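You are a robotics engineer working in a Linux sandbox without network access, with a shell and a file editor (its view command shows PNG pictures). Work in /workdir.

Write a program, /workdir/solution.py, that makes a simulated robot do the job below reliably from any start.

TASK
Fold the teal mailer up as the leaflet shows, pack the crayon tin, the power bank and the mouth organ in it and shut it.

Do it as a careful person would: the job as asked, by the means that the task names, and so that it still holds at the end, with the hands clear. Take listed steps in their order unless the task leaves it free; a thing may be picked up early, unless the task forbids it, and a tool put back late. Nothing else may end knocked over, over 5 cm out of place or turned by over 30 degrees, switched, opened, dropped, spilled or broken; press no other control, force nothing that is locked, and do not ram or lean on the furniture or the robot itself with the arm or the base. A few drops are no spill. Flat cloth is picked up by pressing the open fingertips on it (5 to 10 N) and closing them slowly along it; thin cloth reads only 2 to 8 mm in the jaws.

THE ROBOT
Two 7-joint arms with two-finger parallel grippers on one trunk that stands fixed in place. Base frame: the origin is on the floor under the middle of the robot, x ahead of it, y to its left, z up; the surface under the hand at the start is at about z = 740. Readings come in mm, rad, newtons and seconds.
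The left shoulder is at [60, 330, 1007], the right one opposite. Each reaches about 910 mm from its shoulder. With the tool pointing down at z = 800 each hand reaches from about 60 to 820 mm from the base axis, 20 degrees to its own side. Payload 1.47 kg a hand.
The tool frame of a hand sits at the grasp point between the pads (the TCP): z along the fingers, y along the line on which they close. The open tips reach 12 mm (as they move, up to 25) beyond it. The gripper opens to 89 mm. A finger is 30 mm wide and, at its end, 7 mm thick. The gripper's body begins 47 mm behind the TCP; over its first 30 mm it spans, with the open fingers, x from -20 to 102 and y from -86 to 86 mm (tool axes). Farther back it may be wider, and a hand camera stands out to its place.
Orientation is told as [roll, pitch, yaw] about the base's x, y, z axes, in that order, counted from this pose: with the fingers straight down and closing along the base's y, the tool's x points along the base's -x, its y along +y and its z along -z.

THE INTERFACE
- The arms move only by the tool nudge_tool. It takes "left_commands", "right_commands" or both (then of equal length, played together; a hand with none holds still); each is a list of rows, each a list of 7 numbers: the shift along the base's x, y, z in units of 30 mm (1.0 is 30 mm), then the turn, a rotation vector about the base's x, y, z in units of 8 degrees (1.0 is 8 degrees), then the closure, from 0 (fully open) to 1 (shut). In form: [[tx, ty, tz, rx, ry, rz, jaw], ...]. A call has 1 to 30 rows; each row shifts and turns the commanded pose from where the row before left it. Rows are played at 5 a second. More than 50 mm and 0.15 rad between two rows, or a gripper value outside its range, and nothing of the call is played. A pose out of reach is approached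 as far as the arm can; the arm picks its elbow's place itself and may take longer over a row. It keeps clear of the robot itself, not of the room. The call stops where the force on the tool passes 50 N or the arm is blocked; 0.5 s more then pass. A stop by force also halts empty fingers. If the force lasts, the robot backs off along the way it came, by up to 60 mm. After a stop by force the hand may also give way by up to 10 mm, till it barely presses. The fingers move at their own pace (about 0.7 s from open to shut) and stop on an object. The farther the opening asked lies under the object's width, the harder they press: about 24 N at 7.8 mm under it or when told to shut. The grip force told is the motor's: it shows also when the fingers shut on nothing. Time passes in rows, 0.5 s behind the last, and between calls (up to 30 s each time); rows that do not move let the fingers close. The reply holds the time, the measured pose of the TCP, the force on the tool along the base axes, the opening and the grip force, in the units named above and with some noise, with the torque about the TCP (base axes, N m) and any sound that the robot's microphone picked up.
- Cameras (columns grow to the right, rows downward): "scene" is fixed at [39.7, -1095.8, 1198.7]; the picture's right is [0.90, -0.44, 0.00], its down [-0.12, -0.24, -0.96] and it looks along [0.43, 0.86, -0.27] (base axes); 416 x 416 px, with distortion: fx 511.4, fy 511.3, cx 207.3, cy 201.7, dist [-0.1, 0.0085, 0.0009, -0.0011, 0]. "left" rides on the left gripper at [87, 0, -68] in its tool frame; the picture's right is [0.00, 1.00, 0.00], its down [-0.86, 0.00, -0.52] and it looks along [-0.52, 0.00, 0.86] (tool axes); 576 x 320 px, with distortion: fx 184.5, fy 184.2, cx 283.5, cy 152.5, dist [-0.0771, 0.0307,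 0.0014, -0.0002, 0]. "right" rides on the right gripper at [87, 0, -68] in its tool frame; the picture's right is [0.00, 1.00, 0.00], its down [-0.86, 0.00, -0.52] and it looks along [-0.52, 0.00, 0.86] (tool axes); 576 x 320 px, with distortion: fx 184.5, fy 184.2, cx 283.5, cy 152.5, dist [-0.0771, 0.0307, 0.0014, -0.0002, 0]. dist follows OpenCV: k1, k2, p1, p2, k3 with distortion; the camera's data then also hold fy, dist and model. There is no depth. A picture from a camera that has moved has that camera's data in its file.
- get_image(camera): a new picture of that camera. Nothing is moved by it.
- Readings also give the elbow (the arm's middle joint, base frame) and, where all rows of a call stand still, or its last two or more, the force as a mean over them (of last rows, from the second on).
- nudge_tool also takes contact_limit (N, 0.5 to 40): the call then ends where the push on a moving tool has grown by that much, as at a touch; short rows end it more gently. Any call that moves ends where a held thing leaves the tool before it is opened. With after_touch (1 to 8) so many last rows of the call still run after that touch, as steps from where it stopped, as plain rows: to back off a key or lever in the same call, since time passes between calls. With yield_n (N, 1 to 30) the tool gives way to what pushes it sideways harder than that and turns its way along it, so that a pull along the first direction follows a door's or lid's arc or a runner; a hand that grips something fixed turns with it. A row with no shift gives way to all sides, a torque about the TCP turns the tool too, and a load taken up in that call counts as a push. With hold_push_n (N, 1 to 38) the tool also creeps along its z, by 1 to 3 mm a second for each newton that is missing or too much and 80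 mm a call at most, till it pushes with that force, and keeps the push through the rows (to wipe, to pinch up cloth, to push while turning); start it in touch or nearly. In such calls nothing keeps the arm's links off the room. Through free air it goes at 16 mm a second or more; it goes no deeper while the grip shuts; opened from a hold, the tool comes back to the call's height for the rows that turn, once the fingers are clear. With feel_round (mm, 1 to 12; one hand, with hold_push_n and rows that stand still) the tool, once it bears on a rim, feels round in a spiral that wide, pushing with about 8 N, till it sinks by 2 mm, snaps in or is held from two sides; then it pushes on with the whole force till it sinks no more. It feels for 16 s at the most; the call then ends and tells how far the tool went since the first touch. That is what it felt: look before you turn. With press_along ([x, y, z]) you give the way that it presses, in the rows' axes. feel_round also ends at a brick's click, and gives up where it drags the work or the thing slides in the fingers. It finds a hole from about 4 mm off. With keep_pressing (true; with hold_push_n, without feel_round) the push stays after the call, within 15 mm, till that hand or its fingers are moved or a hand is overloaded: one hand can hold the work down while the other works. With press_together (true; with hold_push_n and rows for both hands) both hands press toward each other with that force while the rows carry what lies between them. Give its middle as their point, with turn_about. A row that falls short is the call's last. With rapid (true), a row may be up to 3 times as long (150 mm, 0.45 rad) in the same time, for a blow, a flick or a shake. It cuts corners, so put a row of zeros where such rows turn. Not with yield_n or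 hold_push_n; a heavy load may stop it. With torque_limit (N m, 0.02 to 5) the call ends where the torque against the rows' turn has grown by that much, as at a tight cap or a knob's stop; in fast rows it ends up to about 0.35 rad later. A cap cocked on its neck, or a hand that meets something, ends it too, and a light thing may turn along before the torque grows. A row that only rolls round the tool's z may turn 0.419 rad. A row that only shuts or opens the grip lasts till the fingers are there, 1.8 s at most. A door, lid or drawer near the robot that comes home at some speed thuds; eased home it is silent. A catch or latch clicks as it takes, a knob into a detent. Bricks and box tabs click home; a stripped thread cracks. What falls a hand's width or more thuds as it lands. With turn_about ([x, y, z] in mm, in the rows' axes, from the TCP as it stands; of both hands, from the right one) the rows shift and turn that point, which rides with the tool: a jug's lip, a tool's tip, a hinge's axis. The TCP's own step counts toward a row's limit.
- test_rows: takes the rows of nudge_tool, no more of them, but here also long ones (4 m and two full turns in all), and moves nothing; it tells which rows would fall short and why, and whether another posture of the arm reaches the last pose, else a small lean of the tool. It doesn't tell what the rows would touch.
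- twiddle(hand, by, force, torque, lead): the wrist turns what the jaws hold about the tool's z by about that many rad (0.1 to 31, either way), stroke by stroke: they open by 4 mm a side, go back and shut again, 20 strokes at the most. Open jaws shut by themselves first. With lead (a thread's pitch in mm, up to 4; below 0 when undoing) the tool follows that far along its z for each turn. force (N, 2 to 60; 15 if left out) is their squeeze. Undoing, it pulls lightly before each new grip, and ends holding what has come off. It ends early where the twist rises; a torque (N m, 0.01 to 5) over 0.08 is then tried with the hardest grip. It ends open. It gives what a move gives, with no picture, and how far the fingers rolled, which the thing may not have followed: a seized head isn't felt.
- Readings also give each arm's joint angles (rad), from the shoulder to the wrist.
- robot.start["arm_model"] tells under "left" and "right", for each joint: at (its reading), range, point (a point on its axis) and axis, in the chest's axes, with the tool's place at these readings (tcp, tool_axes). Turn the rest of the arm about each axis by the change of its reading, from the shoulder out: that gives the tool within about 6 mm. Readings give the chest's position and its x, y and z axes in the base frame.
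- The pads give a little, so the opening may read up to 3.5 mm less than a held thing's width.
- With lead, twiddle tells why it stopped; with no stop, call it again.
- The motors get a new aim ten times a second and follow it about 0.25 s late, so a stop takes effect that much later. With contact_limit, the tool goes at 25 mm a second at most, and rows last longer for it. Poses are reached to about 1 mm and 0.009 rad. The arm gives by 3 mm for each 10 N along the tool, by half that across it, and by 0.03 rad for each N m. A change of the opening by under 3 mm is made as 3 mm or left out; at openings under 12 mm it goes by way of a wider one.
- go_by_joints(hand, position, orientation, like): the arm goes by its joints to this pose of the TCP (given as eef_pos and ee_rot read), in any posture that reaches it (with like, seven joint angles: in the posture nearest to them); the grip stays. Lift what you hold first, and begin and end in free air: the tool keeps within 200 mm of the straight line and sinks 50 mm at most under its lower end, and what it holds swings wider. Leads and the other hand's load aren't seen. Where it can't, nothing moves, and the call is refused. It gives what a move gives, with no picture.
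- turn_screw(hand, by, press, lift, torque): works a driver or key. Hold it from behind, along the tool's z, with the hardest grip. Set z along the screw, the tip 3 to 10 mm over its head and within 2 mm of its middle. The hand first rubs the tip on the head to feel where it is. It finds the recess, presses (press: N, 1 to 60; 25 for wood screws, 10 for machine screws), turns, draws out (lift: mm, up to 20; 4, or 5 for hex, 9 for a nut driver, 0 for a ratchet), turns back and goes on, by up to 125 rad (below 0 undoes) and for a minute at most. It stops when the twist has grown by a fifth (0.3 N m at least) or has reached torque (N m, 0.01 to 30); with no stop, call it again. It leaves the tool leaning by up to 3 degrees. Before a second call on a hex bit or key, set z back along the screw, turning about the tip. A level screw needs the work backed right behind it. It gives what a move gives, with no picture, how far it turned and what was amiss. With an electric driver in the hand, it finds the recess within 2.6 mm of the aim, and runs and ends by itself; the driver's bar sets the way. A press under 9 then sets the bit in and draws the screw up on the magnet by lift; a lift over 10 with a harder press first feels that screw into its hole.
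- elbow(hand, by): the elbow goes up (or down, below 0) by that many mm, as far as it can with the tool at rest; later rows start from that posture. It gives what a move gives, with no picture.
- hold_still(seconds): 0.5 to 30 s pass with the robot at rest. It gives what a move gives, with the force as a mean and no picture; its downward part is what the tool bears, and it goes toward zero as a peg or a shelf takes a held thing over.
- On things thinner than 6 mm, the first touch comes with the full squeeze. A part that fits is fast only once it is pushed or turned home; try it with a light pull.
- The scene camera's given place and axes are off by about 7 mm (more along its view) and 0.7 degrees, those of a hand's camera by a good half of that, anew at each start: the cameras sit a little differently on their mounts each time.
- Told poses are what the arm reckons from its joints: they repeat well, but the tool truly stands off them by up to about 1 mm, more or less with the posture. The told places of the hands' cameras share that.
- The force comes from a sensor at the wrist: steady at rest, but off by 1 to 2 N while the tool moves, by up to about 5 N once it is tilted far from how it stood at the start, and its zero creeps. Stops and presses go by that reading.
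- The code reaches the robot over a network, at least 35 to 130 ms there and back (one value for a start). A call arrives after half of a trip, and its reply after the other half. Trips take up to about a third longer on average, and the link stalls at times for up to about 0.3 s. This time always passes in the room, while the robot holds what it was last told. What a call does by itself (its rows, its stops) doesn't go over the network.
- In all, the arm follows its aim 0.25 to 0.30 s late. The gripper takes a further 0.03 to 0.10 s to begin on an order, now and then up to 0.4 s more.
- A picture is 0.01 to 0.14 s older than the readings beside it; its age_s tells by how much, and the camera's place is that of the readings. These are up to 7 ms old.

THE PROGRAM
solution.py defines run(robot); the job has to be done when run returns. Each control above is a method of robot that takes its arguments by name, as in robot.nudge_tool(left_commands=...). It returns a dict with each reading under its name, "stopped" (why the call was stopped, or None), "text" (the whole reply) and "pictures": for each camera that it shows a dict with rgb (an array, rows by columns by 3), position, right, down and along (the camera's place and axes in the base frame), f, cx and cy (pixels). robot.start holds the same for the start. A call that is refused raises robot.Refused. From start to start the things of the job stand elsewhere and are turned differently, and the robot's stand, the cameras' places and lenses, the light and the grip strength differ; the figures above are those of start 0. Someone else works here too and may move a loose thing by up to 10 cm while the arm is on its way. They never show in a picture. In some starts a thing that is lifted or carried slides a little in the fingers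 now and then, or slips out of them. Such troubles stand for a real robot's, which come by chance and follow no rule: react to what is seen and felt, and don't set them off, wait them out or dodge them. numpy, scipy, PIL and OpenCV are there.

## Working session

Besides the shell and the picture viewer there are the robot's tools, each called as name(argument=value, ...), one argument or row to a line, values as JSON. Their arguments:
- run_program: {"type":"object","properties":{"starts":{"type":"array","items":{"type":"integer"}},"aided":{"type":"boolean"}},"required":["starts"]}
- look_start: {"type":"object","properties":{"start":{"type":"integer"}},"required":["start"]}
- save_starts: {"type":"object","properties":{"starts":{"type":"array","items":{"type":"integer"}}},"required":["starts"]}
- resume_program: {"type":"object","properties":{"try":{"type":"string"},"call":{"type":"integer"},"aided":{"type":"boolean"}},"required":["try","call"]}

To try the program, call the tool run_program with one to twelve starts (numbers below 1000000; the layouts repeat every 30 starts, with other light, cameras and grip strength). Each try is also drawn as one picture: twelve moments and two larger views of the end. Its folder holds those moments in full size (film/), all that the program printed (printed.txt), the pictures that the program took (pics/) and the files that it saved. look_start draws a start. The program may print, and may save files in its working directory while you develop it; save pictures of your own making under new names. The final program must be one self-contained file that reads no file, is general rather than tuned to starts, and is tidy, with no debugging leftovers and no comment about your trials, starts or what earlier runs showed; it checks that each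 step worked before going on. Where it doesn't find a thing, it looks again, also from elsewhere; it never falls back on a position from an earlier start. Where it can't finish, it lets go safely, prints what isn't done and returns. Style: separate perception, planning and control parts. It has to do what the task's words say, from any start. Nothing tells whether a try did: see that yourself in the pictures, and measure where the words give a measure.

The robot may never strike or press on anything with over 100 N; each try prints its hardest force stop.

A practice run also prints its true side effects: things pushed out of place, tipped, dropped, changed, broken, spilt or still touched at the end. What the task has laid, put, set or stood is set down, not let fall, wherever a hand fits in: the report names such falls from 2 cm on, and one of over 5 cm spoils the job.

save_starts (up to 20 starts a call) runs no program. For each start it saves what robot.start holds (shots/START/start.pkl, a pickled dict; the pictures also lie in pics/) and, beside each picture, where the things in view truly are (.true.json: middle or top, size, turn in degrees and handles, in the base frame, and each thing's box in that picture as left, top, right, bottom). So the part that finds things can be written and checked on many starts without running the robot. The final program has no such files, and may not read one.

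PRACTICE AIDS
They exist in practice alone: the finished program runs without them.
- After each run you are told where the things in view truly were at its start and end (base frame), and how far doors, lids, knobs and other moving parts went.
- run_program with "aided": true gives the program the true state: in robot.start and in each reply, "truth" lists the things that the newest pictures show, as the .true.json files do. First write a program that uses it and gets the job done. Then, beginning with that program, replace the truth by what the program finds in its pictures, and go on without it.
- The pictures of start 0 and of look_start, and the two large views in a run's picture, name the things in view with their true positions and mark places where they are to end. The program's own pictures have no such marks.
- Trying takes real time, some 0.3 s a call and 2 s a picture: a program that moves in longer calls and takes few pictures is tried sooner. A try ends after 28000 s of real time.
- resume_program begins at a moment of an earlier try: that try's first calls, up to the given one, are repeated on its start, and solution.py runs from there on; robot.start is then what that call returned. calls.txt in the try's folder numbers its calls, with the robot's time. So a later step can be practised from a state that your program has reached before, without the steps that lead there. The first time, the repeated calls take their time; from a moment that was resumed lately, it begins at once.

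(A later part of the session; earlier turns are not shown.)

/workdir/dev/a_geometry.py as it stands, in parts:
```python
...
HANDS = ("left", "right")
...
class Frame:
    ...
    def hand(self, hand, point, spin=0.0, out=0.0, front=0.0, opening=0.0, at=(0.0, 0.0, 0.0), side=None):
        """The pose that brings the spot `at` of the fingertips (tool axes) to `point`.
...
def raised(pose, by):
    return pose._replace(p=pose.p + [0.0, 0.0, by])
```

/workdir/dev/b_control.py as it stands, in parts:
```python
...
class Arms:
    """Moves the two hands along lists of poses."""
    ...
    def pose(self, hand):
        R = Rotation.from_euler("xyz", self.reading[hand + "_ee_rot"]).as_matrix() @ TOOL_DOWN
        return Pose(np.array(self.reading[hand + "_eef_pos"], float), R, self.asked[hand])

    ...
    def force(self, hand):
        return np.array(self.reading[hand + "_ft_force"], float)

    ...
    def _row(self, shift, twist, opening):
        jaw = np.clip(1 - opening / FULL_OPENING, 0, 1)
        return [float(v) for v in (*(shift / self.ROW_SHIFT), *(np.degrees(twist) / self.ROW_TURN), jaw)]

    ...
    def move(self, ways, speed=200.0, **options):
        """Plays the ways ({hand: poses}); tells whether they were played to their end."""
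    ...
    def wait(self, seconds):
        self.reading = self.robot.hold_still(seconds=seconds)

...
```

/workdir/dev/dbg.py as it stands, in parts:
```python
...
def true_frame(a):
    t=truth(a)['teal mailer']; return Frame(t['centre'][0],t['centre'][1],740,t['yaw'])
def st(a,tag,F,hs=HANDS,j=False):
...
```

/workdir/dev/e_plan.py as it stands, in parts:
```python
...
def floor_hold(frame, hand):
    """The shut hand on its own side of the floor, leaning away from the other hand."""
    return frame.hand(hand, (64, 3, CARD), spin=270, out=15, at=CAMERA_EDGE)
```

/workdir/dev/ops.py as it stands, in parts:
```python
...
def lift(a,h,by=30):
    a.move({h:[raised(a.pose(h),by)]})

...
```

```bash
cd /workdir; ./lg | cut -c1-260 | tail -n +4
```

```text
[367.  -5. 740.] -90.0 
21s ready l[-50.0,-122.8,10.4] F[0.2,-0.2,-0.2] o0 J[80,-1,-23,156,-1,25,-122] r[168.0,154.0,77.7] F[1.1,-0.4,-1.4] o60 J[11,44,-28,116,88,105,-85] M[0,0,2] y0 t0 
23s seesaw l[-49.1,-123.5,-8.4] F[0.1,0.2,3.1] o0 r[168.1,153.7,77.5] F[1.4,-0.7,-1.4] o60 M[0,-5,30] y0 t19 fW=-4
25s under l[-49.1,-123.6,-8.4] F[0.1,0.1,3.0] o0 J[80,4,-21,156,3,21,-125] r[95.5,155.3,69.7] F[1.5,-0.7,-1.2] o60 J[17,43,-22,118,95,98,-85] M[0,-5,30] y0 t19 fW=-4
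26s gripped l[-49.1,-123.7,-7.9] F[-0.2,-0.4,3.8] o0 r[91.7,156.1,69.0] F[1.2,-1.1,-0.8] o3 M[0,-4,26] y0 t15 bW=-1 fW=-7 Lid=2 RLidWg=5
28s over l[-57.5,-16.3,26.2] F[0.1,0.1,0.2] o0 r[91.6,156.3,68.8] F[1.1,-0.7,-1.4] o3 M[0,-3,24] y0 t14 LfE=2 Lid=1 RLidWg=4
29s flat l[-57.3,-17.0,11.0] F[-0.3,-0.4,8.5] o0 r[93.2,149.1,59.9] F[3.0,1.4,-1.4] o3 M[-1,-5,8] y-1 t6 bW=14 fW=6 LfE=1 LoW=1 Lid=10 RLidWg=6
31s held l[-57.6,-16.2,7.9] F[-7.6,-1.7,28.8] o0 J[65,7,-21,151,-55,14,-72] r[91.1,147.4,58.9] F[0.5,-2.9,-0.9] o3 J[17,43,-22,121,97,98,-101] M[-1,-3,3] y0 t1 bW=28 fW=2 LfE=1 LoW=1 Lid=1 RLidWg=6
34s back60 l[-55.6,-16.0,8.4] F[-5.0,-1.5,28.2] o0 r[93.3,117.2,93.6] F[1.6,-0.1,-7.0] o3 M[1,-4,4] y-1 t1 bW=52 fW=1 LfE=1 LoW=1 Lid=-1 RLidWg=5
37s back90 l[-55.1,-16.7,7.7] F[-3.9,-2.1,26.8] o0 r[95.0,75.8,109.3] F[6.9,3.5,-4.4] o3 M[2,-5,2] y-2 t1 bW=79 fW=1 LfE=1 LoW=1 Lid=-9 RLidWg=5
39s back135 l[-55.3,-16.7,7.4] F[-3.0,-2.3,26.5] o0 r[94.1,20.5,95.3] F[16.0,-3.4,10.6] o3 M[2,-5,1] y-2 t0 bW=129 fW=1 LfE=1 Lid=-55 RLidWg=4
40s back141 l[-56.3,-15.9,7.4] F[-4.7,-1.7,27.4] o0 r[91.7,16.6,86.6] F[17.9,-6.9,16.0] o3 M[0,-3,1] y0 t0 bW=140 fW=1 LbE=-9 LfE=1 Lid=-66 RbE=-9 RLidWg=5
42s back146 l[-56.6,-15.6,7.4] F[-5.9,-0.2,27.7] o0 J[65,7,-21,151,-57,13,-71] r[90.6,13.8,81.0] F[17.0,-8.2,18.9] o3 J[20,32,-25,147,95,101,-159] M[-1,-2,1] y1 t0 bW=146 fW=1 LbE=-24 LfE=1 Lid=-72 RbE=-24 RLidWg=6
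62s wait l[-57.0,-14.9,7.5] F[-6.1,0.6,27.3] o0 r[89.7,14.1,79.5] F[14.1,-6.0,14.7] o3 M[-1,-1,1] y1 t0 bW=147 fW=1 LbE=-28 LfE=1 Lid=-73 RbE=-28 RLidWg=7
65s rest l[-56.9,-14.8,7.5] F[-5.9,0.8,27.3] o0 r[87.1,87.9,102.0] F[3.8,-0.4,12.3] o3 M[-2,0,1] y2 t0 bW=88 fW=1 LbE=-13 LfE=1 Lid=-36 RbE=-13 RLidWg=7
67s open l[-56.9,-14.8,7.5] F[-5.9,0.6,27.4] o0 r[86.8,88.0,102.1] F[1.7,-0.5,-1.1] o30 M[-1,0,1] y2 t0 bW=83 fW=1 LbE=-13 LfE=1 Lid=-36 RbE=-13 RLidWg=1
68s released l[-56.8,-14.8,7.5] F[-6.1,0.6,27.4] o0 r[167.2,79.8,99.2] F[1.7,-0.7,-1.0] o30 M[-1,0,1] y2 t0 bW=81 fW=1 LbE=-13 LfE=1 RbE=-13 RLidWg=1
[366.  -3. 740.] -88.0 bW=81 fW=1 LbE=-13 LfE=1 RbE=-13 RLidWg=1
80s held l[-58.0,20.8,2.4] F[-8.8,-8.3,30.9] o0 J[52,14,-12,138,7,28,-143] r[62.5,-141.9,31.3] F[1.1,0.8,0.4] o0 J[19,-21,56,169,-51,19,-60] M[1,0,1] y0 t0 bW=81 fW=1 LbE=-13 LfE=1 Lid=-36
82s under l[-56.7,22.6,2.5] F[-6.8,-5.9,29.3] o0 J[52,14,-11,138,7,28,-143] r[62.3,-121.3,-19.7] F[1.6,-2.7,0.3] o0 J[-36,-20,103,161,-81,11,-31] M[2,3,1] y1 t0 bW=80 fW=2 LbE=-13 LfE=1 Lid=-36
84s front30 l[-54.4,24.6,2.4] F[-4.8,-2.8,30.5] o0 r[62.7,-115.4,16.8] F[2.3,-4.1,0.3] o0 M[4,8,1] y3 t0 bW=80 fW=25 LbE=-13 LfE=1 Lid=-36
87s front90 l[-54.0,25.0,2.4] F[-4.0,-2.1,29.6] o0 r[61.2,-73.0,51.1] F[-0.8,-3.3,-0.4] o0 M[5,9,1] y4 t0 bW=80 fW=77 LbE=-13 LfE=1 Lid=-36
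89s front135 l[-53.9,25.0,2.4] F[-4.1,-2.0,29.5] o0 r[61.1,-35.7,39.9] F[-1.3,-2.3,2.7] o0 M[5,9,1] y4 t0 bW=80 fW=122 LbE=-13 LfE=1 Lid=-36
90s front148 l[-53.9,25.0,2.4] F[-3.9,-1.8,29.3] o0 r[61.4,-28.0,30.9] F[-0.5,-3.7,6.5] o0 M[5,9,1] y4 t0 bW=80 fW=137 LbE=-13 LfE=-4 RbE=-13 RfE=-4
111s wait l[-53.6,25.3,2.4] F[-3.8,-1.5,29.1] o0 r[61.5,-27.6,30.6] F[-0.4,-2.8,6.1] o0 M[5,9,1] y4 t0 bW=80 fW=137 LbE=-13 LfE=-5 RbE=-13 RfE=-5
114s released l[-53.6,25.3,2.4] F[-4.0,-1.6,29.1] o0 r[62.7,-93.0,100.4] F[0.5,0.4,0.3] o0 M[5,9,1] y4 t0 bW=80 fW=82 LbE=-13 LfE=-1 Lid=-36 RbE=-13 RfE=-1
[374.  -7. 740.] -84.0 bW=80 fW=82 LbE=-13 LfE=-1 Lid=-36 RfE=-1
128s held l[-48.4,3.4,6.3] F[-6.1,-6.1,25.2] o0 J[44,10,-1,146,39,16,102] r[109.0,-94.3,96.3] F[-0.1,-0.6,-0.1] o0 J[-1,-29,44,156,26,49,50] M[1,1,1] y0 t0 bW=80 fW=82 LbE=-13 LfE=-1 Lid=-36 RfE=-1
130s down l[-48.4,3.5,6.3] F[-6.2,-6.0,25.4] o0 J[44,10,-1,146,39,16,102] r[108.6,-91.3,15.8] F[-0.1,-0.2,0.1] o0 J[-9,-10,54,161,19,27,57] M[1,1,1] y0 t0 bW=80 fW=82 LbE=-13 LfE=-1 RfE=-1
133s fear45 r[127.1,-44.7,15.8] F[0.6,-1.1,-0.3] o0 M[1,1,1] y0 t0 bW=80 fW=90 LbE=-13 LfE=-1 RbE=-13 RfE=43
135s fear90 r[106.9,-22.5,16.5] F[1.2,-0.4,0.3] o0 M[1,1,1] y0 t0 bW=80 fW=89 LbE=-13 LfE=-1 RbE=-13 RfE=90
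138s fear140 r[75.0,-21.8,16.0] F[1.0,0.1,0.2] o0 M[1,1,1] y0 t0 bW=80 fW=82 LbE=-13 LfE=-1 RbE=-13 RfE=140
139s fear165 r[59.5,-31.7,16.1] F[-0.0,0.7,0.4] o0 M[1,1,1] y0 t0 bW=80 fW=74 LbE=-13 LfE=-1 RbE=-13 RfE=163
150s wait r[59.6,-31.8,16.1] F[0.3,0.8,0.4] o0 M[1,1,1] y0 t0 bW=80 fW=74 LbE=-13 LfE=-1 RbE=-13 RfE=163
154s released r[115.8,-28.2,85.3] F[-0.2,-0.2,0.0] o0 M[1,1,1] y0 t0 bW=80 fW=74 LbE=-13 LfE=-1 RbE=-13 RfE=97
159s behind r[121.6,97.5,24.3] F[-0.5,-0.7,-1.1] o0 J[-16,28,20,128,65,52,-57] M[-7,-9,1] y-7 t0 bW=81 fW=74 LbE=-13 LfE=-1 Lid=-37 RbE=-27 RLidWg=1 STOP stopped in row 18 (left hand): the force on the tool passed its limit 
161s bear45 r[127.3,45.6,19.7] F[0.6,-0.6,-1.1] o0 M[-11,-17,1] y-13 t0 bW=81 fW=74 LbE=-13 LfE=-1 RbE=-18 RLidWg=1
163s bear90 r[93.9,25.1,20.0] F[0.6,-0.5,-1.1] o0 M[-38,-24,1] y-17 t0 bW=79 fW=74 LbE=-13 LfE=-1 Lid=-38 RbE=-12
165s bear140 r[70.1,20.5,19.9] F[1.0,-0.5,-0.7] o0 M[-64,-22,2] y-20 t0 bW=77 fW=74 LbE=-13 Lid=-38 RbE=-14 RfE=97 RLidWg=1
166s bear165 r[55.8,30.5,20.1] F[0.8,-0.5,-1.0] o0 M[-77,-18,2] y-19 t0 bW=76 fW=74 LbE=-13 Lid=-38 RbE=-15 RfE=97
177s wait r[55.9,30.3,20.1] F[0.8,-0.8,-0.5] o0 M[-77,-18,1] y-19 t0 bW=76 fW=74 LbE=-13 Lid=-38 RbE=-15 RfE=97
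180s released r[172.1,27.6,66.0] F[1.0,-1.0,-0.7] o0 M[-80,-21,1] y-22 t0 bW=74 fW=74 LbE=-13 LfE=-1 Lid=-38 RbE=-20 RfE=97
[345.  70. 740.] -106.0 bW=74 fW=74 LbE=-13 Lid=-38 RbE=-20 RfE=97
```

```bash
cd /workdir
cat > dev/x3.py <<'E'
def run(robot):
    a=Arms(robot); F=true_frame(a)
    a.move({h:[a.pose(h)._replace(opening=0)] for h in HANDS})
    h='left'; P=F.hand(h,(58,20,3),spin=30)
    def call(rows,force=30):
        a.reading=robot.nudge_tool(left_commands=[a._row(np.array(r,float),np.zeros(3),0) for r in rows],hold_push_n=force,keep_pressing=True,press_along=[0,0,-1]); st(a,'call',F,(h,))
    Z=[0,0,0]
    a.move({h:[raised(P,25),raised(P,6)]},speed=150); a.move({h:[raised(P,-1)]},speed=30); st(a,'touch',F,(h,))
    call([Z]*5); call([Z]*2)
    for i in range(3):
        f=a.force(h); call([[f[0]/1.5,f[1]/1.5,0],Z,Z])
    a.wait(5); st(a,'w',F,(h,))
    lift(a,h); st(a,'up',F,(h,))
    P=floor_hold(F,h)
    a.move({h:[raised(P,25),raised(P,6)]},speed=150); a.move({h:[raised(P,-1)]},speed=30); st(a,'touch',F,(h,))
    call([Z]*3,12)
    for i in range(3):
        f=a.force(h); call([[f[0]/1.5,f[1]/1.5,0],Z,Z])
    lift(a,h); st(a,'up',F,(h,))
E
./mk dev/ops.py dev/x3.py
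```

```text
(no output)
```

run_program(
  starts=[14],
  aided=true,
)

```text
start 14: the program ran to its end; ended at 32 s after 18 calls; force stops 0; side effects: none; picture: runs/021_start14/film.png
truly, at the start (base frame, mm): teal mailer middle [439.0, 1.0, 741.0], turned -110.0 degrees; crayon tin middle [649.0, -248.0, 748.0], turned -6.0 degrees; teal mailer inside top [443.0, 0.0, 743.0], turned -110.0 degrees; power bank middle [496.0, -311.0, 748.0], turned 132.0 degrees; mouth organ middle [455.0, 364.0, 749.0], turned 91.0 degrees; teal mailer left outer wall middle [483.0, 119.0, 741.0], turned to -0.0 degrees (shut 90.0, open 0.0); teal mailer left front ear middle [397.0, 139.0, 741.0], turned to -0.0 degrees (shut 90.0, open 0.0); teal mailer left wall top middle [495.0, 153.0, 741.0], turned to 0.0 degrees (shut 90.0, open 0.0); teal mailer left inner wall middle [507.0, 186.0, 741.0], turned to 0.0 degrees (shut 90.0, open 0.0); teal mailer left back ear middle [561.0, 79.0, 741.0], turned to 0.0 degrees (shut 90.0, open 0.0); teal mailer front wall middle [356.0, 32.0, 741.0], turned to 0.0 degrees (shut 90.0, open 0.0); teal mailer back wall middle [523.0, -30.0, 741.0], turned to -0.0 degrees (shut 90.0, open 0.0); teal mailer left lid wing middle [641.0, 39.0, 741.0], turned to 0.0 degrees (shut 90.0, open 0.0); teal mailer right wall top middle [383.0, -151.0, 741.0], turned to 0.0 degrees (shut 90.0, open 0.0); teal mailer right inner wall middle [371.0, -184.0, 741.0], turned to 0.0 degrees (shut 90.0, open 0.0); teal mailer right back ear middle [481.0, -137.0, 741.0], turned to 0.0 degrees (shut 90.0, open 0.0)
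truly, at the end (base frame, mm): teal mailer middle [438.0, 2.0, 741.0], turned -110.0 degrees; crayon tin middle [649.0, -248.0, 748.0], turned -6.0 degrees; teal mailer inside top [442.0, 0.0, 743.0], turned -110.0 degrees; power bank middle [496.0, -311.0, 748.0], turned 132.0 degrees; mouth organ middle [455.0, 364.0, 749.0], turned 91.0 degrees; teal mailer left outer wall middle [482.0, 120.0, 742.0], turned to 0.0 degrees (shut 90.0, open 0.0); teal mailer front wall middle [355.0, 32.0, 742.0], turned to 0.0 degrees (shut 90.0, open 0.0); teal mailer left front ear middle [396.0, 140.0, 742.0], turned to 0.0 degrees (shut 90.0, open 0.0); teal mailer left wall top middle [494.0, 154.0, 742.0], turned to -0.0 degrees (shut 90.0, open 0.0); teal mailer back wall middle [522.0, -29.0, 741.0], turned to -0.0 degrees (shut 90.0, open 0.0); teal mailer left back ear middle [560.0, 79.0, 742.0], turned to 0.0 degrees (shut 90.0, open 0.0); teal mailer left inner wall middle [506.0, 187.0, 742.0], turned to -0.0 degrees (shut 90.0, open 0.0); teal mailer right outer wall middle [395.0, -117.0, 742.0], turned to 0.0 degrees (shut 90.0, open 0.0); teal mailer left lid wing middle [641.0, 40.0, 742.0], turned to 0.0 degrees (shut 90.0, open 0.0); teal mailer right front ear middle [317.0, -76.0, 742.0], turned to 0.0 degrees (shut 90.0, open 0.0); teal mailer lid middle [604.0, -59.0, 742.0], turned to 0.0 degrees (shut 90.0, open 0.0)
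truly, parts that move: teal mailer left outer wall turns from 90 (shut) to 0 (open) degrees: -0 at the start, -0 to -0 on the way, 0 at the end; teal mailer left front ear turns from 90 (shut) to 0 (open) degrees: -0 at the start, -0 to -0 on the way, 0 at the end; teal mailer left wall top turns from 90 (shut) to 0 (open) degrees: 0 at the start, 0 to 0 on the way, -0 at the end; teal mailer left inner wall turns from 90 (shut) to 0 (open) degrees: 0 at the start, 0 to 0 on the way, -0 at the end; teal mailer left back ear turns from 90 (shut) to 0 (open) degrees: 0 at the start, 0 to 0 on the way, 0 at the end; teal mailer front wall turns from 90 (shut) to 0 (open) degrees: 0 at the start, 0 to 0 on the way, 0 at the end; teal mailer back wall turns from 90 (shut) to 0 (open) degrees: -0 at the start, -0 to -0 on the way, -0 at the end; teal mailer left lid wing turns from 90 (shut) to 0 (open) degrees: 0 at the start, 0 to 0 on the way, 0 at the end
```

```bash
cd /workdir; ./lg | cut -c1-260
```

```text
5s touch l[-57.9,20.0,3.1] F[0.8,0.1,1.4] o0 M[0,0,1] y0 t0 
6s call l[-57.8,21.8,2.3] F[-2.4,-10.9,29.4] o0 M[1,1,1] y0 t0 
7s call l[-57.8,21.8,2.3] F[-2.7,-11.9,31.5] o0 M[1,1,1] y0 t0 
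9s call l[-57.8,21.9,2.5] F[0.3,1.8,27.1] o0 M[1,1,1] y0 t0 
10s call l[-57.9,21.9,2.4] F[-1.2,-1.8,30.8] o0 M[1,1,1] y0 t0 
11s call l[-57.8,21.9,2.4] F[-0.1,0.6,29.5] o0 M[1,1,1] y0 t0 
17s w l[-57.8,21.9,2.4] F[-0.1,0.4,29.5] o0 M[1,1,1] y0 t0 
17s up l[-61.4,11.8,13.4] F[0.1,0.0,-0.1] o0 M[0,0,2] y0 t0 
26s touch l[-48.6,3.3,6.8] F[0.2,-0.7,3.1] o0 M[0,0,1] y0 t0 
28s call l[-48.5,3.7,6.3] F[-0.7,-4.2,13.0] o0 M[0,1,1] y0 t0 
29s call l[-48.7,3.8,6.3] F[-0.8,-9.3,31.5] o0 M[0,1,1] y0 t0 
30s call l[-48.6,3.7,6.3] F[0.8,0.9,29.2] o0 M[0,1,1] y0 t0 
31s call l[-48.5,3.7,6.3] F[-0.4,0.2,29.7] o0 M[0,1,1] y0 t0 
32s up l[-49.3,-5.8,18.4] F[0.3,-0.3,-0.4] o0 M[-1,-1,1] y0 t0 
```

```bash
cd /workdir; ls; ls dev runs | head -80
```

```text
__pycache__
dev
lg
m_scene0.png
m_scene1.png
m_scene2.png
mk
pics
runs
shots
show_true.py
solution.py
start0
summ.py
z.png
z2.png
dev:
a_geometry.py
b_control.py
c_model.py
dbg.py
e_plan.py
kin.py
old
ops.py
vis.py
x1.py
x2.py
x3.py

runs:
003_start0
004_start12
005_start12
006_start12
007_start12
008_start3
009_start12
010_start12
011_start12
012_start12
013_start12
014_start14
015_start14
016_start14
017_start14
018_start14
019_start14
020_start14
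021_start14
```

```bash
cd /workdir; cat mk lg; cat dev/a_geometry.py dev/b_control.py
```

```text
#!/bin/bash
# mk exp.py : library + debug helpers + experiment
cd /workdir; cat dev/[a-f]_*.py dev/dbg.py "$@" > solution.py && python3 -m py_compile solution.py
#!/bin/bash
cat $(ls -d /workdir/runs/* | tail -${1:-1} | head -1)/log.txt
"""Fold the teal mailer, pack it and shut it.

Lengths are in mm and angles in degrees. The mailer's frame has its origin on the table under the middle
of the mailer's floor, X to the mailer's right, Y toward its lid and Z up.
"""
from collections import namedtuple

import cv2
import numpy as np
from scipy.optimize import least_squares
from scipy.spatial.transform import Rotation

# ======================================================================================== geometry

HANDS = ("left", "right")
SIDE = {"left": -1, "right": 1}
OTHER = {"left": "right", "right": "left"}
TOOL_DOWN = np.diag([-1.0, 1.0, -1.0])
FULL_OPENING = 88.7
FINGER_HALF_WIDTH = 15.7

Pose = namedtuple("Pose", "p R opening")


class Unfinished(Exception):
    """A step of the job could not be done."""


def sin(angle):
    return np.sin(np.radians(angle))


def cos(angle):
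    return np.cos(np.radians(angle))


def wrap(angle, period=360.0):
    return (angle + period / 2) % period - period / 2


def turn(axis, angle):
    """Rotation matrix about the axis 'x', 'y' or 'z'."""
    return Rotation.from_euler(axis, angle, degrees=True).as_matrix()


def tip_length(opening):
    """How far the fingertips reach beyond the TCP."""
    return np.sqrt(55.0 ** 2 - (opening / 2 - 9.0) ** 2) - 29.8


class Frame:
    """A level frame: an origin and a turn about the vertical."""

    def __init__(self, x, y, z, yaw):
        self.origin = np.array([x, y, z], float)
        self.yaw = float(yaw)
        self.R = turn("z", yaw)

    def to_base(self, points):
        return np.asarray(points, float) @ self.R.T + self.origin

    def to_local(self, points):
        return (np.asarray(points, float) - self.origin) @ self.R

    def hand(self, hand, point, spin=0.0, out=0.0, front=0.0, opening=0.0, at=(0.0, 0.0, 0.0), side=None):
        """The pose that brings the spot `at` of the fingertips (tool axes) to `point`.

        All is given as for the right hand and mirrored for the left. With no angles the fingers point down
        and close along X, the camera toward the front; `spin` turns the camera inward, `out` then leans
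        the hand to its own side and `front` to the front.
        """
        s = side or SIDE[hand]
        R = self.R @ turn("x", front) @ turn("y", s * out) @ turn("z", 90 - s * spin) @ TOOL_DOWN
        spot = np.array([at[0], s * at[1], at[2] + tip_length(opening)])
        return Pose(self.to_base([s * point[0], point[1], point[2]]) - R @ spot, R, opening)


def split_attitude(hand, R):
    """An attitude as its lean (a rotation vector) and its turn about the vertical, within the wrist's range."""
    axis = np.cross([0.0, 0.0, -1.0], R[:, 2])
    size = np.linalg.norm(axis)
    lean = axis / size * np.arctan2(size, -R[2, 2]) if size > 1e-9 else np.zeros(3)
    level = Rotation.from_rotvec(-lean).as_matrix() @ R @ TOOL_DOWN
    middle = -SIDE[hand] * 130.0
    return lean, middle + wrap(np.degrees(np.arctan2(level[1, 0], level[0, 0])) - middle)


def join_attitude(lean, twist):
    return Rotation.from_rotvec(lean).as_matrix() @ turn("z", twist) @ TOOL_DOWN


def raised(pose, by):
    return pose._replace(p=pose.p + [0.0, 0.0, by])


# ========================================================================================= control

class Arms:
    """Moves the two hands along lists of poses."""

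    ROW_SHIFT, ROW_TURN, ROWS_PER_CALL, ROWS_PER_SECOND = 30.0, 8.0, 30, 5.0

    def __init__(self, robot):
        self.robot = robot
        self.reading = robot.start
        self.asked = {hand: min(robot.start[hand + "_opening"], FULL_OPENING) for hand in HANDS}

    def pose(self, hand):
        R = Rotation.from_euler("xyz", self.reading[hand + "_ee_rot"]).as_matrix() @ TOOL_DOWN
        return Pose(np.array(self.reading[hand + "_eef_pos"], float), R, self.asked[hand])

    def tip(self, hand):
        pose = self.pose(hand)
        return pose.p + pose.R[:, 2] * tip_length(self.opening(hand))

    def force(self, hand):
        return np.array(self.reading[hand + "_ft_force"], float)

    def opening(self, hand):
        return self.reading[hand + "_opening"]

    def _row(self, shift, twist, opening):
        jaw = np.clip(1 - opening / FULL_OPENING, 0, 1)
        return [float(v) for v in (*(shift / self.ROW_SHIFT), *(np.degrees(twist) / self.ROW_TURN), jaw)]

    def _rows(self, ways, speed):
        """Rows for all hands, which pass their n-th poses together. None in a way is a short halt."""
        here = {hand: self.pose(hand) for hand in ways}
        rows = {hand: [] for hand in ways}
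        for i in range(max(len(way) for way in ways.values())):
            goals = {hand: way[i] if i < len(way) and way[i] else here[hand] for hand, way in ways.items()}
            legs, count = {}, 1.0
            for hand, goal in goals.items():
                lean0, twist0 = split_attitude(hand, here[hand].R)
                lean1, twist1 = split_attitude(hand, goal.R)
                legs[hand] = lean0, twist0, lean1 - lean0, twist1 - twist0
                angle = np.hypot(np.degrees(np.linalg.norm(lean1 - lean0)), twist1 - twist0)
                length = np.linalg.norm(goal.p - here[hand].p)
                count = max(count, length * self.ROWS_PER_SECOND / speed, angle / 7.5)
            count = int(np.ceil(count - 1e-6))
            for hand, goal in goals.items():
                lean, twist, more_lean, more_twist = legs[hand]
                last = here[hand].R
                for k in range(1, count + 1):
                    R = join_attitude(lean + more_lean * k / count, twist + more_twist * k / count)
                    step = Rotation.from_matrix(R @ last.T).as_rotvec()
                    rows[hand].append(self._row((goal.p - here[hand].p) / count, step, goal.opening))
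                    last = R
            here = goals
        for hand in ways:
            self.asked[hand] = here[hand].opening
        return rows

    def move(self, ways, speed=200.0, **options):
        """Plays the ways ({hand: poses}); tells whether they were played to their end."""
        rows = self._rows(ways, speed)
        for i in range(0, len(next(iter(rows.values()))), self.ROWS_PER_CALL):
            commands = {hand + "_commands": r[i:i + self.ROWS_PER_CALL] for hand, r in rows.items()}
            self.reading = self.robot.nudge_tool(**commands, **options)
            if self.reading["stopped"]:
                return False
        return True

    def set_opening(self, hand, opening):
        self.move({hand: [self.pose(hand)._replace(opening=opening)]})

    def hold_down(self, hand, force):
        """Presses straight down and keeps pressing until this hand moves again."""
        rows = [self._row(np.zeros(3), np.zeros(3), self.asked[hand])] * 5
        self.reading = self.robot.nudge_tool(**{hand + "_commands": rows}, hold_push_n=force,
                                             keep_pressing=True, press_along=[0, 0, -1])

    def wait(self, seconds):
        self.reading = self.robot.hold_still(seconds=seconds)

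    def picture(self, camera):
        reply = self.robot.get_image(camera=camera)
        self.reading = {**self.reading, **reply}
        return reply["pictures"][camera]
```

```bash
cd /workdir; cat dev/c_model.py dev/e_plan.py dev/dbg.py
```

```text
# ================================================================================ the mailer's model

CARD = 3.0
WALL_HINGE_Y = 56.5
EAR_HINGE_X = 89.9
SIDE_HINGE_X = 93.2
WING_HINGE_X = 82.0
WALL = 65.1
LID = 109.6
TUCK = 58.3

Panel = namedtuple("Panel", "parent hinge outward outline")


def _panels():
    """The blank's panels in its flat state: parent, a point of the crease, the way out from it, the outline."""
    def both_sides(half):
        return half + [(-x, y) for x, y in reversed(half)]

    panels = {
        "floor": Panel(None, (0, 0), (0, 0), both_sides([(93.2, -56.5), (93.2, 56.5)])),
        "front": Panel("floor", (0, -56.5), (0, -1),
                       both_sides([(89.9, -56.5), (89.9, -120.5), (11, -120.5), (8, -113.5), (3, -110.5)])),
        "back": Panel("floor", (0, 56.5), (0, 1), both_sides([(89.9, 56.5), (89.9, 121.6)])),
        "lid": Panel("back", (0, 121.6), (0, 1), both_sides([(82, 121.6), (82, 231.2)])),
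        "tuck": Panel("lid", (0, 231.2), (0, 1),
                      both_sides([(78, 231.2), (78, 267), (75, 278), (68, 286), (57, 289.5)])),
    }
    ear = [(89.9, 58.5), (141, 60), (141, 103), (118, 116), (89.9, 118)]
    wing = [(82, 124), (100, 130), (117, 143), (130, 157), (138, 171), (138, 207), (82, 224)]
    for name, s in SIDE.items():
        def add(part, parent, x, outline):
            panels[f"{name} {part}"] = Panel(parent, (s * x, 0), (s, 0), [(s * u, v) for u, v in outline])
        add("front ear", "front", 89.9, [(u, -v) for u, v in ear])
        add("back ear", "back", 89.9, ear)
        add("wing", "lid", 82.0, wing)
        add("outer", "floor", 93.2, [(93.2, -55.5), (158.3, -55.5), (158.3, 55.5), (93.2, 55.5)])
        add("top", f"{name} outer", 158.3, [(158.3, -55), (165.1, -55), (165.1, 55), (158.3, 55)])
        add("inner", f"{name} top", 165.1, [(165.1, -53.5), (227, -50.5), (227, 50.5), (165.1, 53.5)])
    return panels


PANELS = _panels()


def panel_motions(folds):
    """For each panel the (R, t) that takes its flat points to their place with the creases at `folds`."""
    motions = {}
    for name, panel in PANELS.items():
        if panel.parent is None:
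            motions[name] = np.eye(3), np.zeros(3)
            continue
        axis = np.array([panel.outward[1], -panel.outward[0], 0.0])
        own = Rotation.from_rotvec(axis * np.radians(folds.get(name, 0.0))).as_matrix()
        hinge = np.array([*panel.hinge, CARD / 2])
        R, t = motions[panel.parent]
        motions[name] = R @ own, R @ (hinge - own @ hinge) + t
    return motions


# ======================================================================================== planning

TURN_PIVOT = np.array([0.0, 55.0, 0.0])
CAMERA_EDGE = (FINGER_HALF_WIDTH, 0.0, 0.0)
FAR_EDGE = (-FINGER_HALF_WIDTH, 0.0, 0.0)
WING_GRIP = 44.0


def sweep(start, end, step=10.0):
    return np.linspace(start, end, max(1, int(np.ceil(abs(end - start) / step))) + 1)


def backed_off(pose, by):
    return pose._replace(p=pose.p - pose.R[:, 2] * by)


def wing_grip(frame, hand, lid_hinge, lid_slope, opening=0.0, out=84.0):
    """A hand that lies nearly level with a wing between its fingers; lid_hinge is (Y, Z)."""
    point = (WING_HINGE_X + 10, lid_hinge[0] + WING_GRIP * cos(lid_slope), lid_hinge[1] + WING_GRIP * sin(lid_slope))
    pose = frame.hand(hand, point, spin=180, out=out, front=lid_slope)
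    return pose._replace(opening=opening)


def lid_hinge_at(back):
    return WALL_HINGE_Y + WALL * cos(back), CARD / 2 + WALL * sin(back)


def back_wall_way(frame, backs, lid_slopes):
    return [wing_grip(frame, "right", lid_hinge_at(back), slope) for back, slope in zip(backs, lid_slopes)]


def front_wall_way(frame, angles):
    """The shut right hand lifts the front wall from below and folds it over."""
    way = []
    for a in angles:
        point = (62, -WALL_HINGE_Y - 52 * cos(a) - CARD / 2 * sin(a), CARD / 2 * (1 - cos(a)) + 52 * sin(a))
        way.append(frame.hand("right", point, spin=0, front=np.interp(a, [40, 110], [33, 5]), at=FAR_EDGE))
    return way


def front_ear_way(frame, hand, angles):
    """The upright hand turns with the ear and pushes it round with the flat side of its fingers."""
    return [frame.hand(hand, (EAR_HINGE_X + 35 * cos(a) + CARD / 2 * sin(a),
                              -WALL_HINGE_Y - 1 + 35 * sin(a) - CARD / 2 * cos(a), 16),
                       spin=180 - a, at=CAMERA_EDGE) for a in angles]


def back_ear_way(frame, hand, angles):
    """The hand reaches in from the side, under the wing, and sweeps the ear round with its tip."""
    way = []
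    for a in angles:
        radius = np.interp(a, [90, 120], [32, 42])
        off = FINGER_HALF_WIDTH * abs(cos(a)) + CARD / 2
        point = (EAR_HINGE_X + radius * cos(a) + off * sin(a), WALL_HINGE_Y + 1 - radius * sin(a) + off * cos(a), 24)
        way.append(frame.hand(hand, point, spin=180, out=55, at=(0, -5, 0)))
    return way


def floor_hold(frame, hand):
    """The shut hand on its own side of the floor, leaning away from the other hand."""
    return frame.hand(hand, (64, 3, CARD), spin=270, out=15, at=CAMERA_EDGE)


import pickle
LOG=open('log.txt','w')
def log(*a): print(*a,file=LOG,flush=True)
SHORT={'left':'L','right':'R','front':'f','back':'b','wall':'W','ear':'E','outer':'o','inner':'i','top':'t','lid':'Lid','wing':'Wg','tuck':'Tk','flap':''}
def truth(a): return {t['name'].replace('teal mailer ',''):t for t in a.reading.get('truth',[])}
def angs(a): return ' '.join(''.join(SHORT.get(w,w) for w in k.split())+'=%.0f'%t['now'] for k,t in sorted(truth(a).items()) if 'now' in t and abs(t['now'])>0.7)
def true_frame(a):
    t=truth(a)['teal mailer']; return Frame(t['centre'][0],t['centre'][1],740,t['yaw'])
def st(a,tag,F,hs=HANDS,j=False):
    o=['%.0fs'%a.reading['clock'],tag]
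    for h in hs:
        o.append(f"{h[0]}{np.round(F.to_local(a.tip(h)),1).tolist()} F{np.round(F.R.T@a.force(h),1).tolist()} o{a.opening(h):.0f}".replace(', ',','))
        if j: o.append('J'+str(np.round(np.degrees(a.reading[h+'_joint angles'])).astype(int).tolist()).replace(' ',''))
    m=truth(a).get('teal mailer')
    if m: o.append('M%s y%.0f t%.0f'%(str(np.round(F.to_local(m['centre'])).astype(int).tolist()).replace(' ',''),wrap(m['yaw']-F.yaw),m['tilt']))
    o.append(angs(a))
    if a.reading['stopped']: o.append('STOP '+a.reading['stopped'][:70])
    for k in a.reading:
        if 'sound' in k or 'heard' in k: o.append('SOUND '+str(a.reading[k]))
    log(*o)
def snap(a,cam,name=None):
    p=a.picture(cam)
    if name: pickle.dump((p,a.reading.get('truth')),open(name+'.pkl','wb'))
    return p
```

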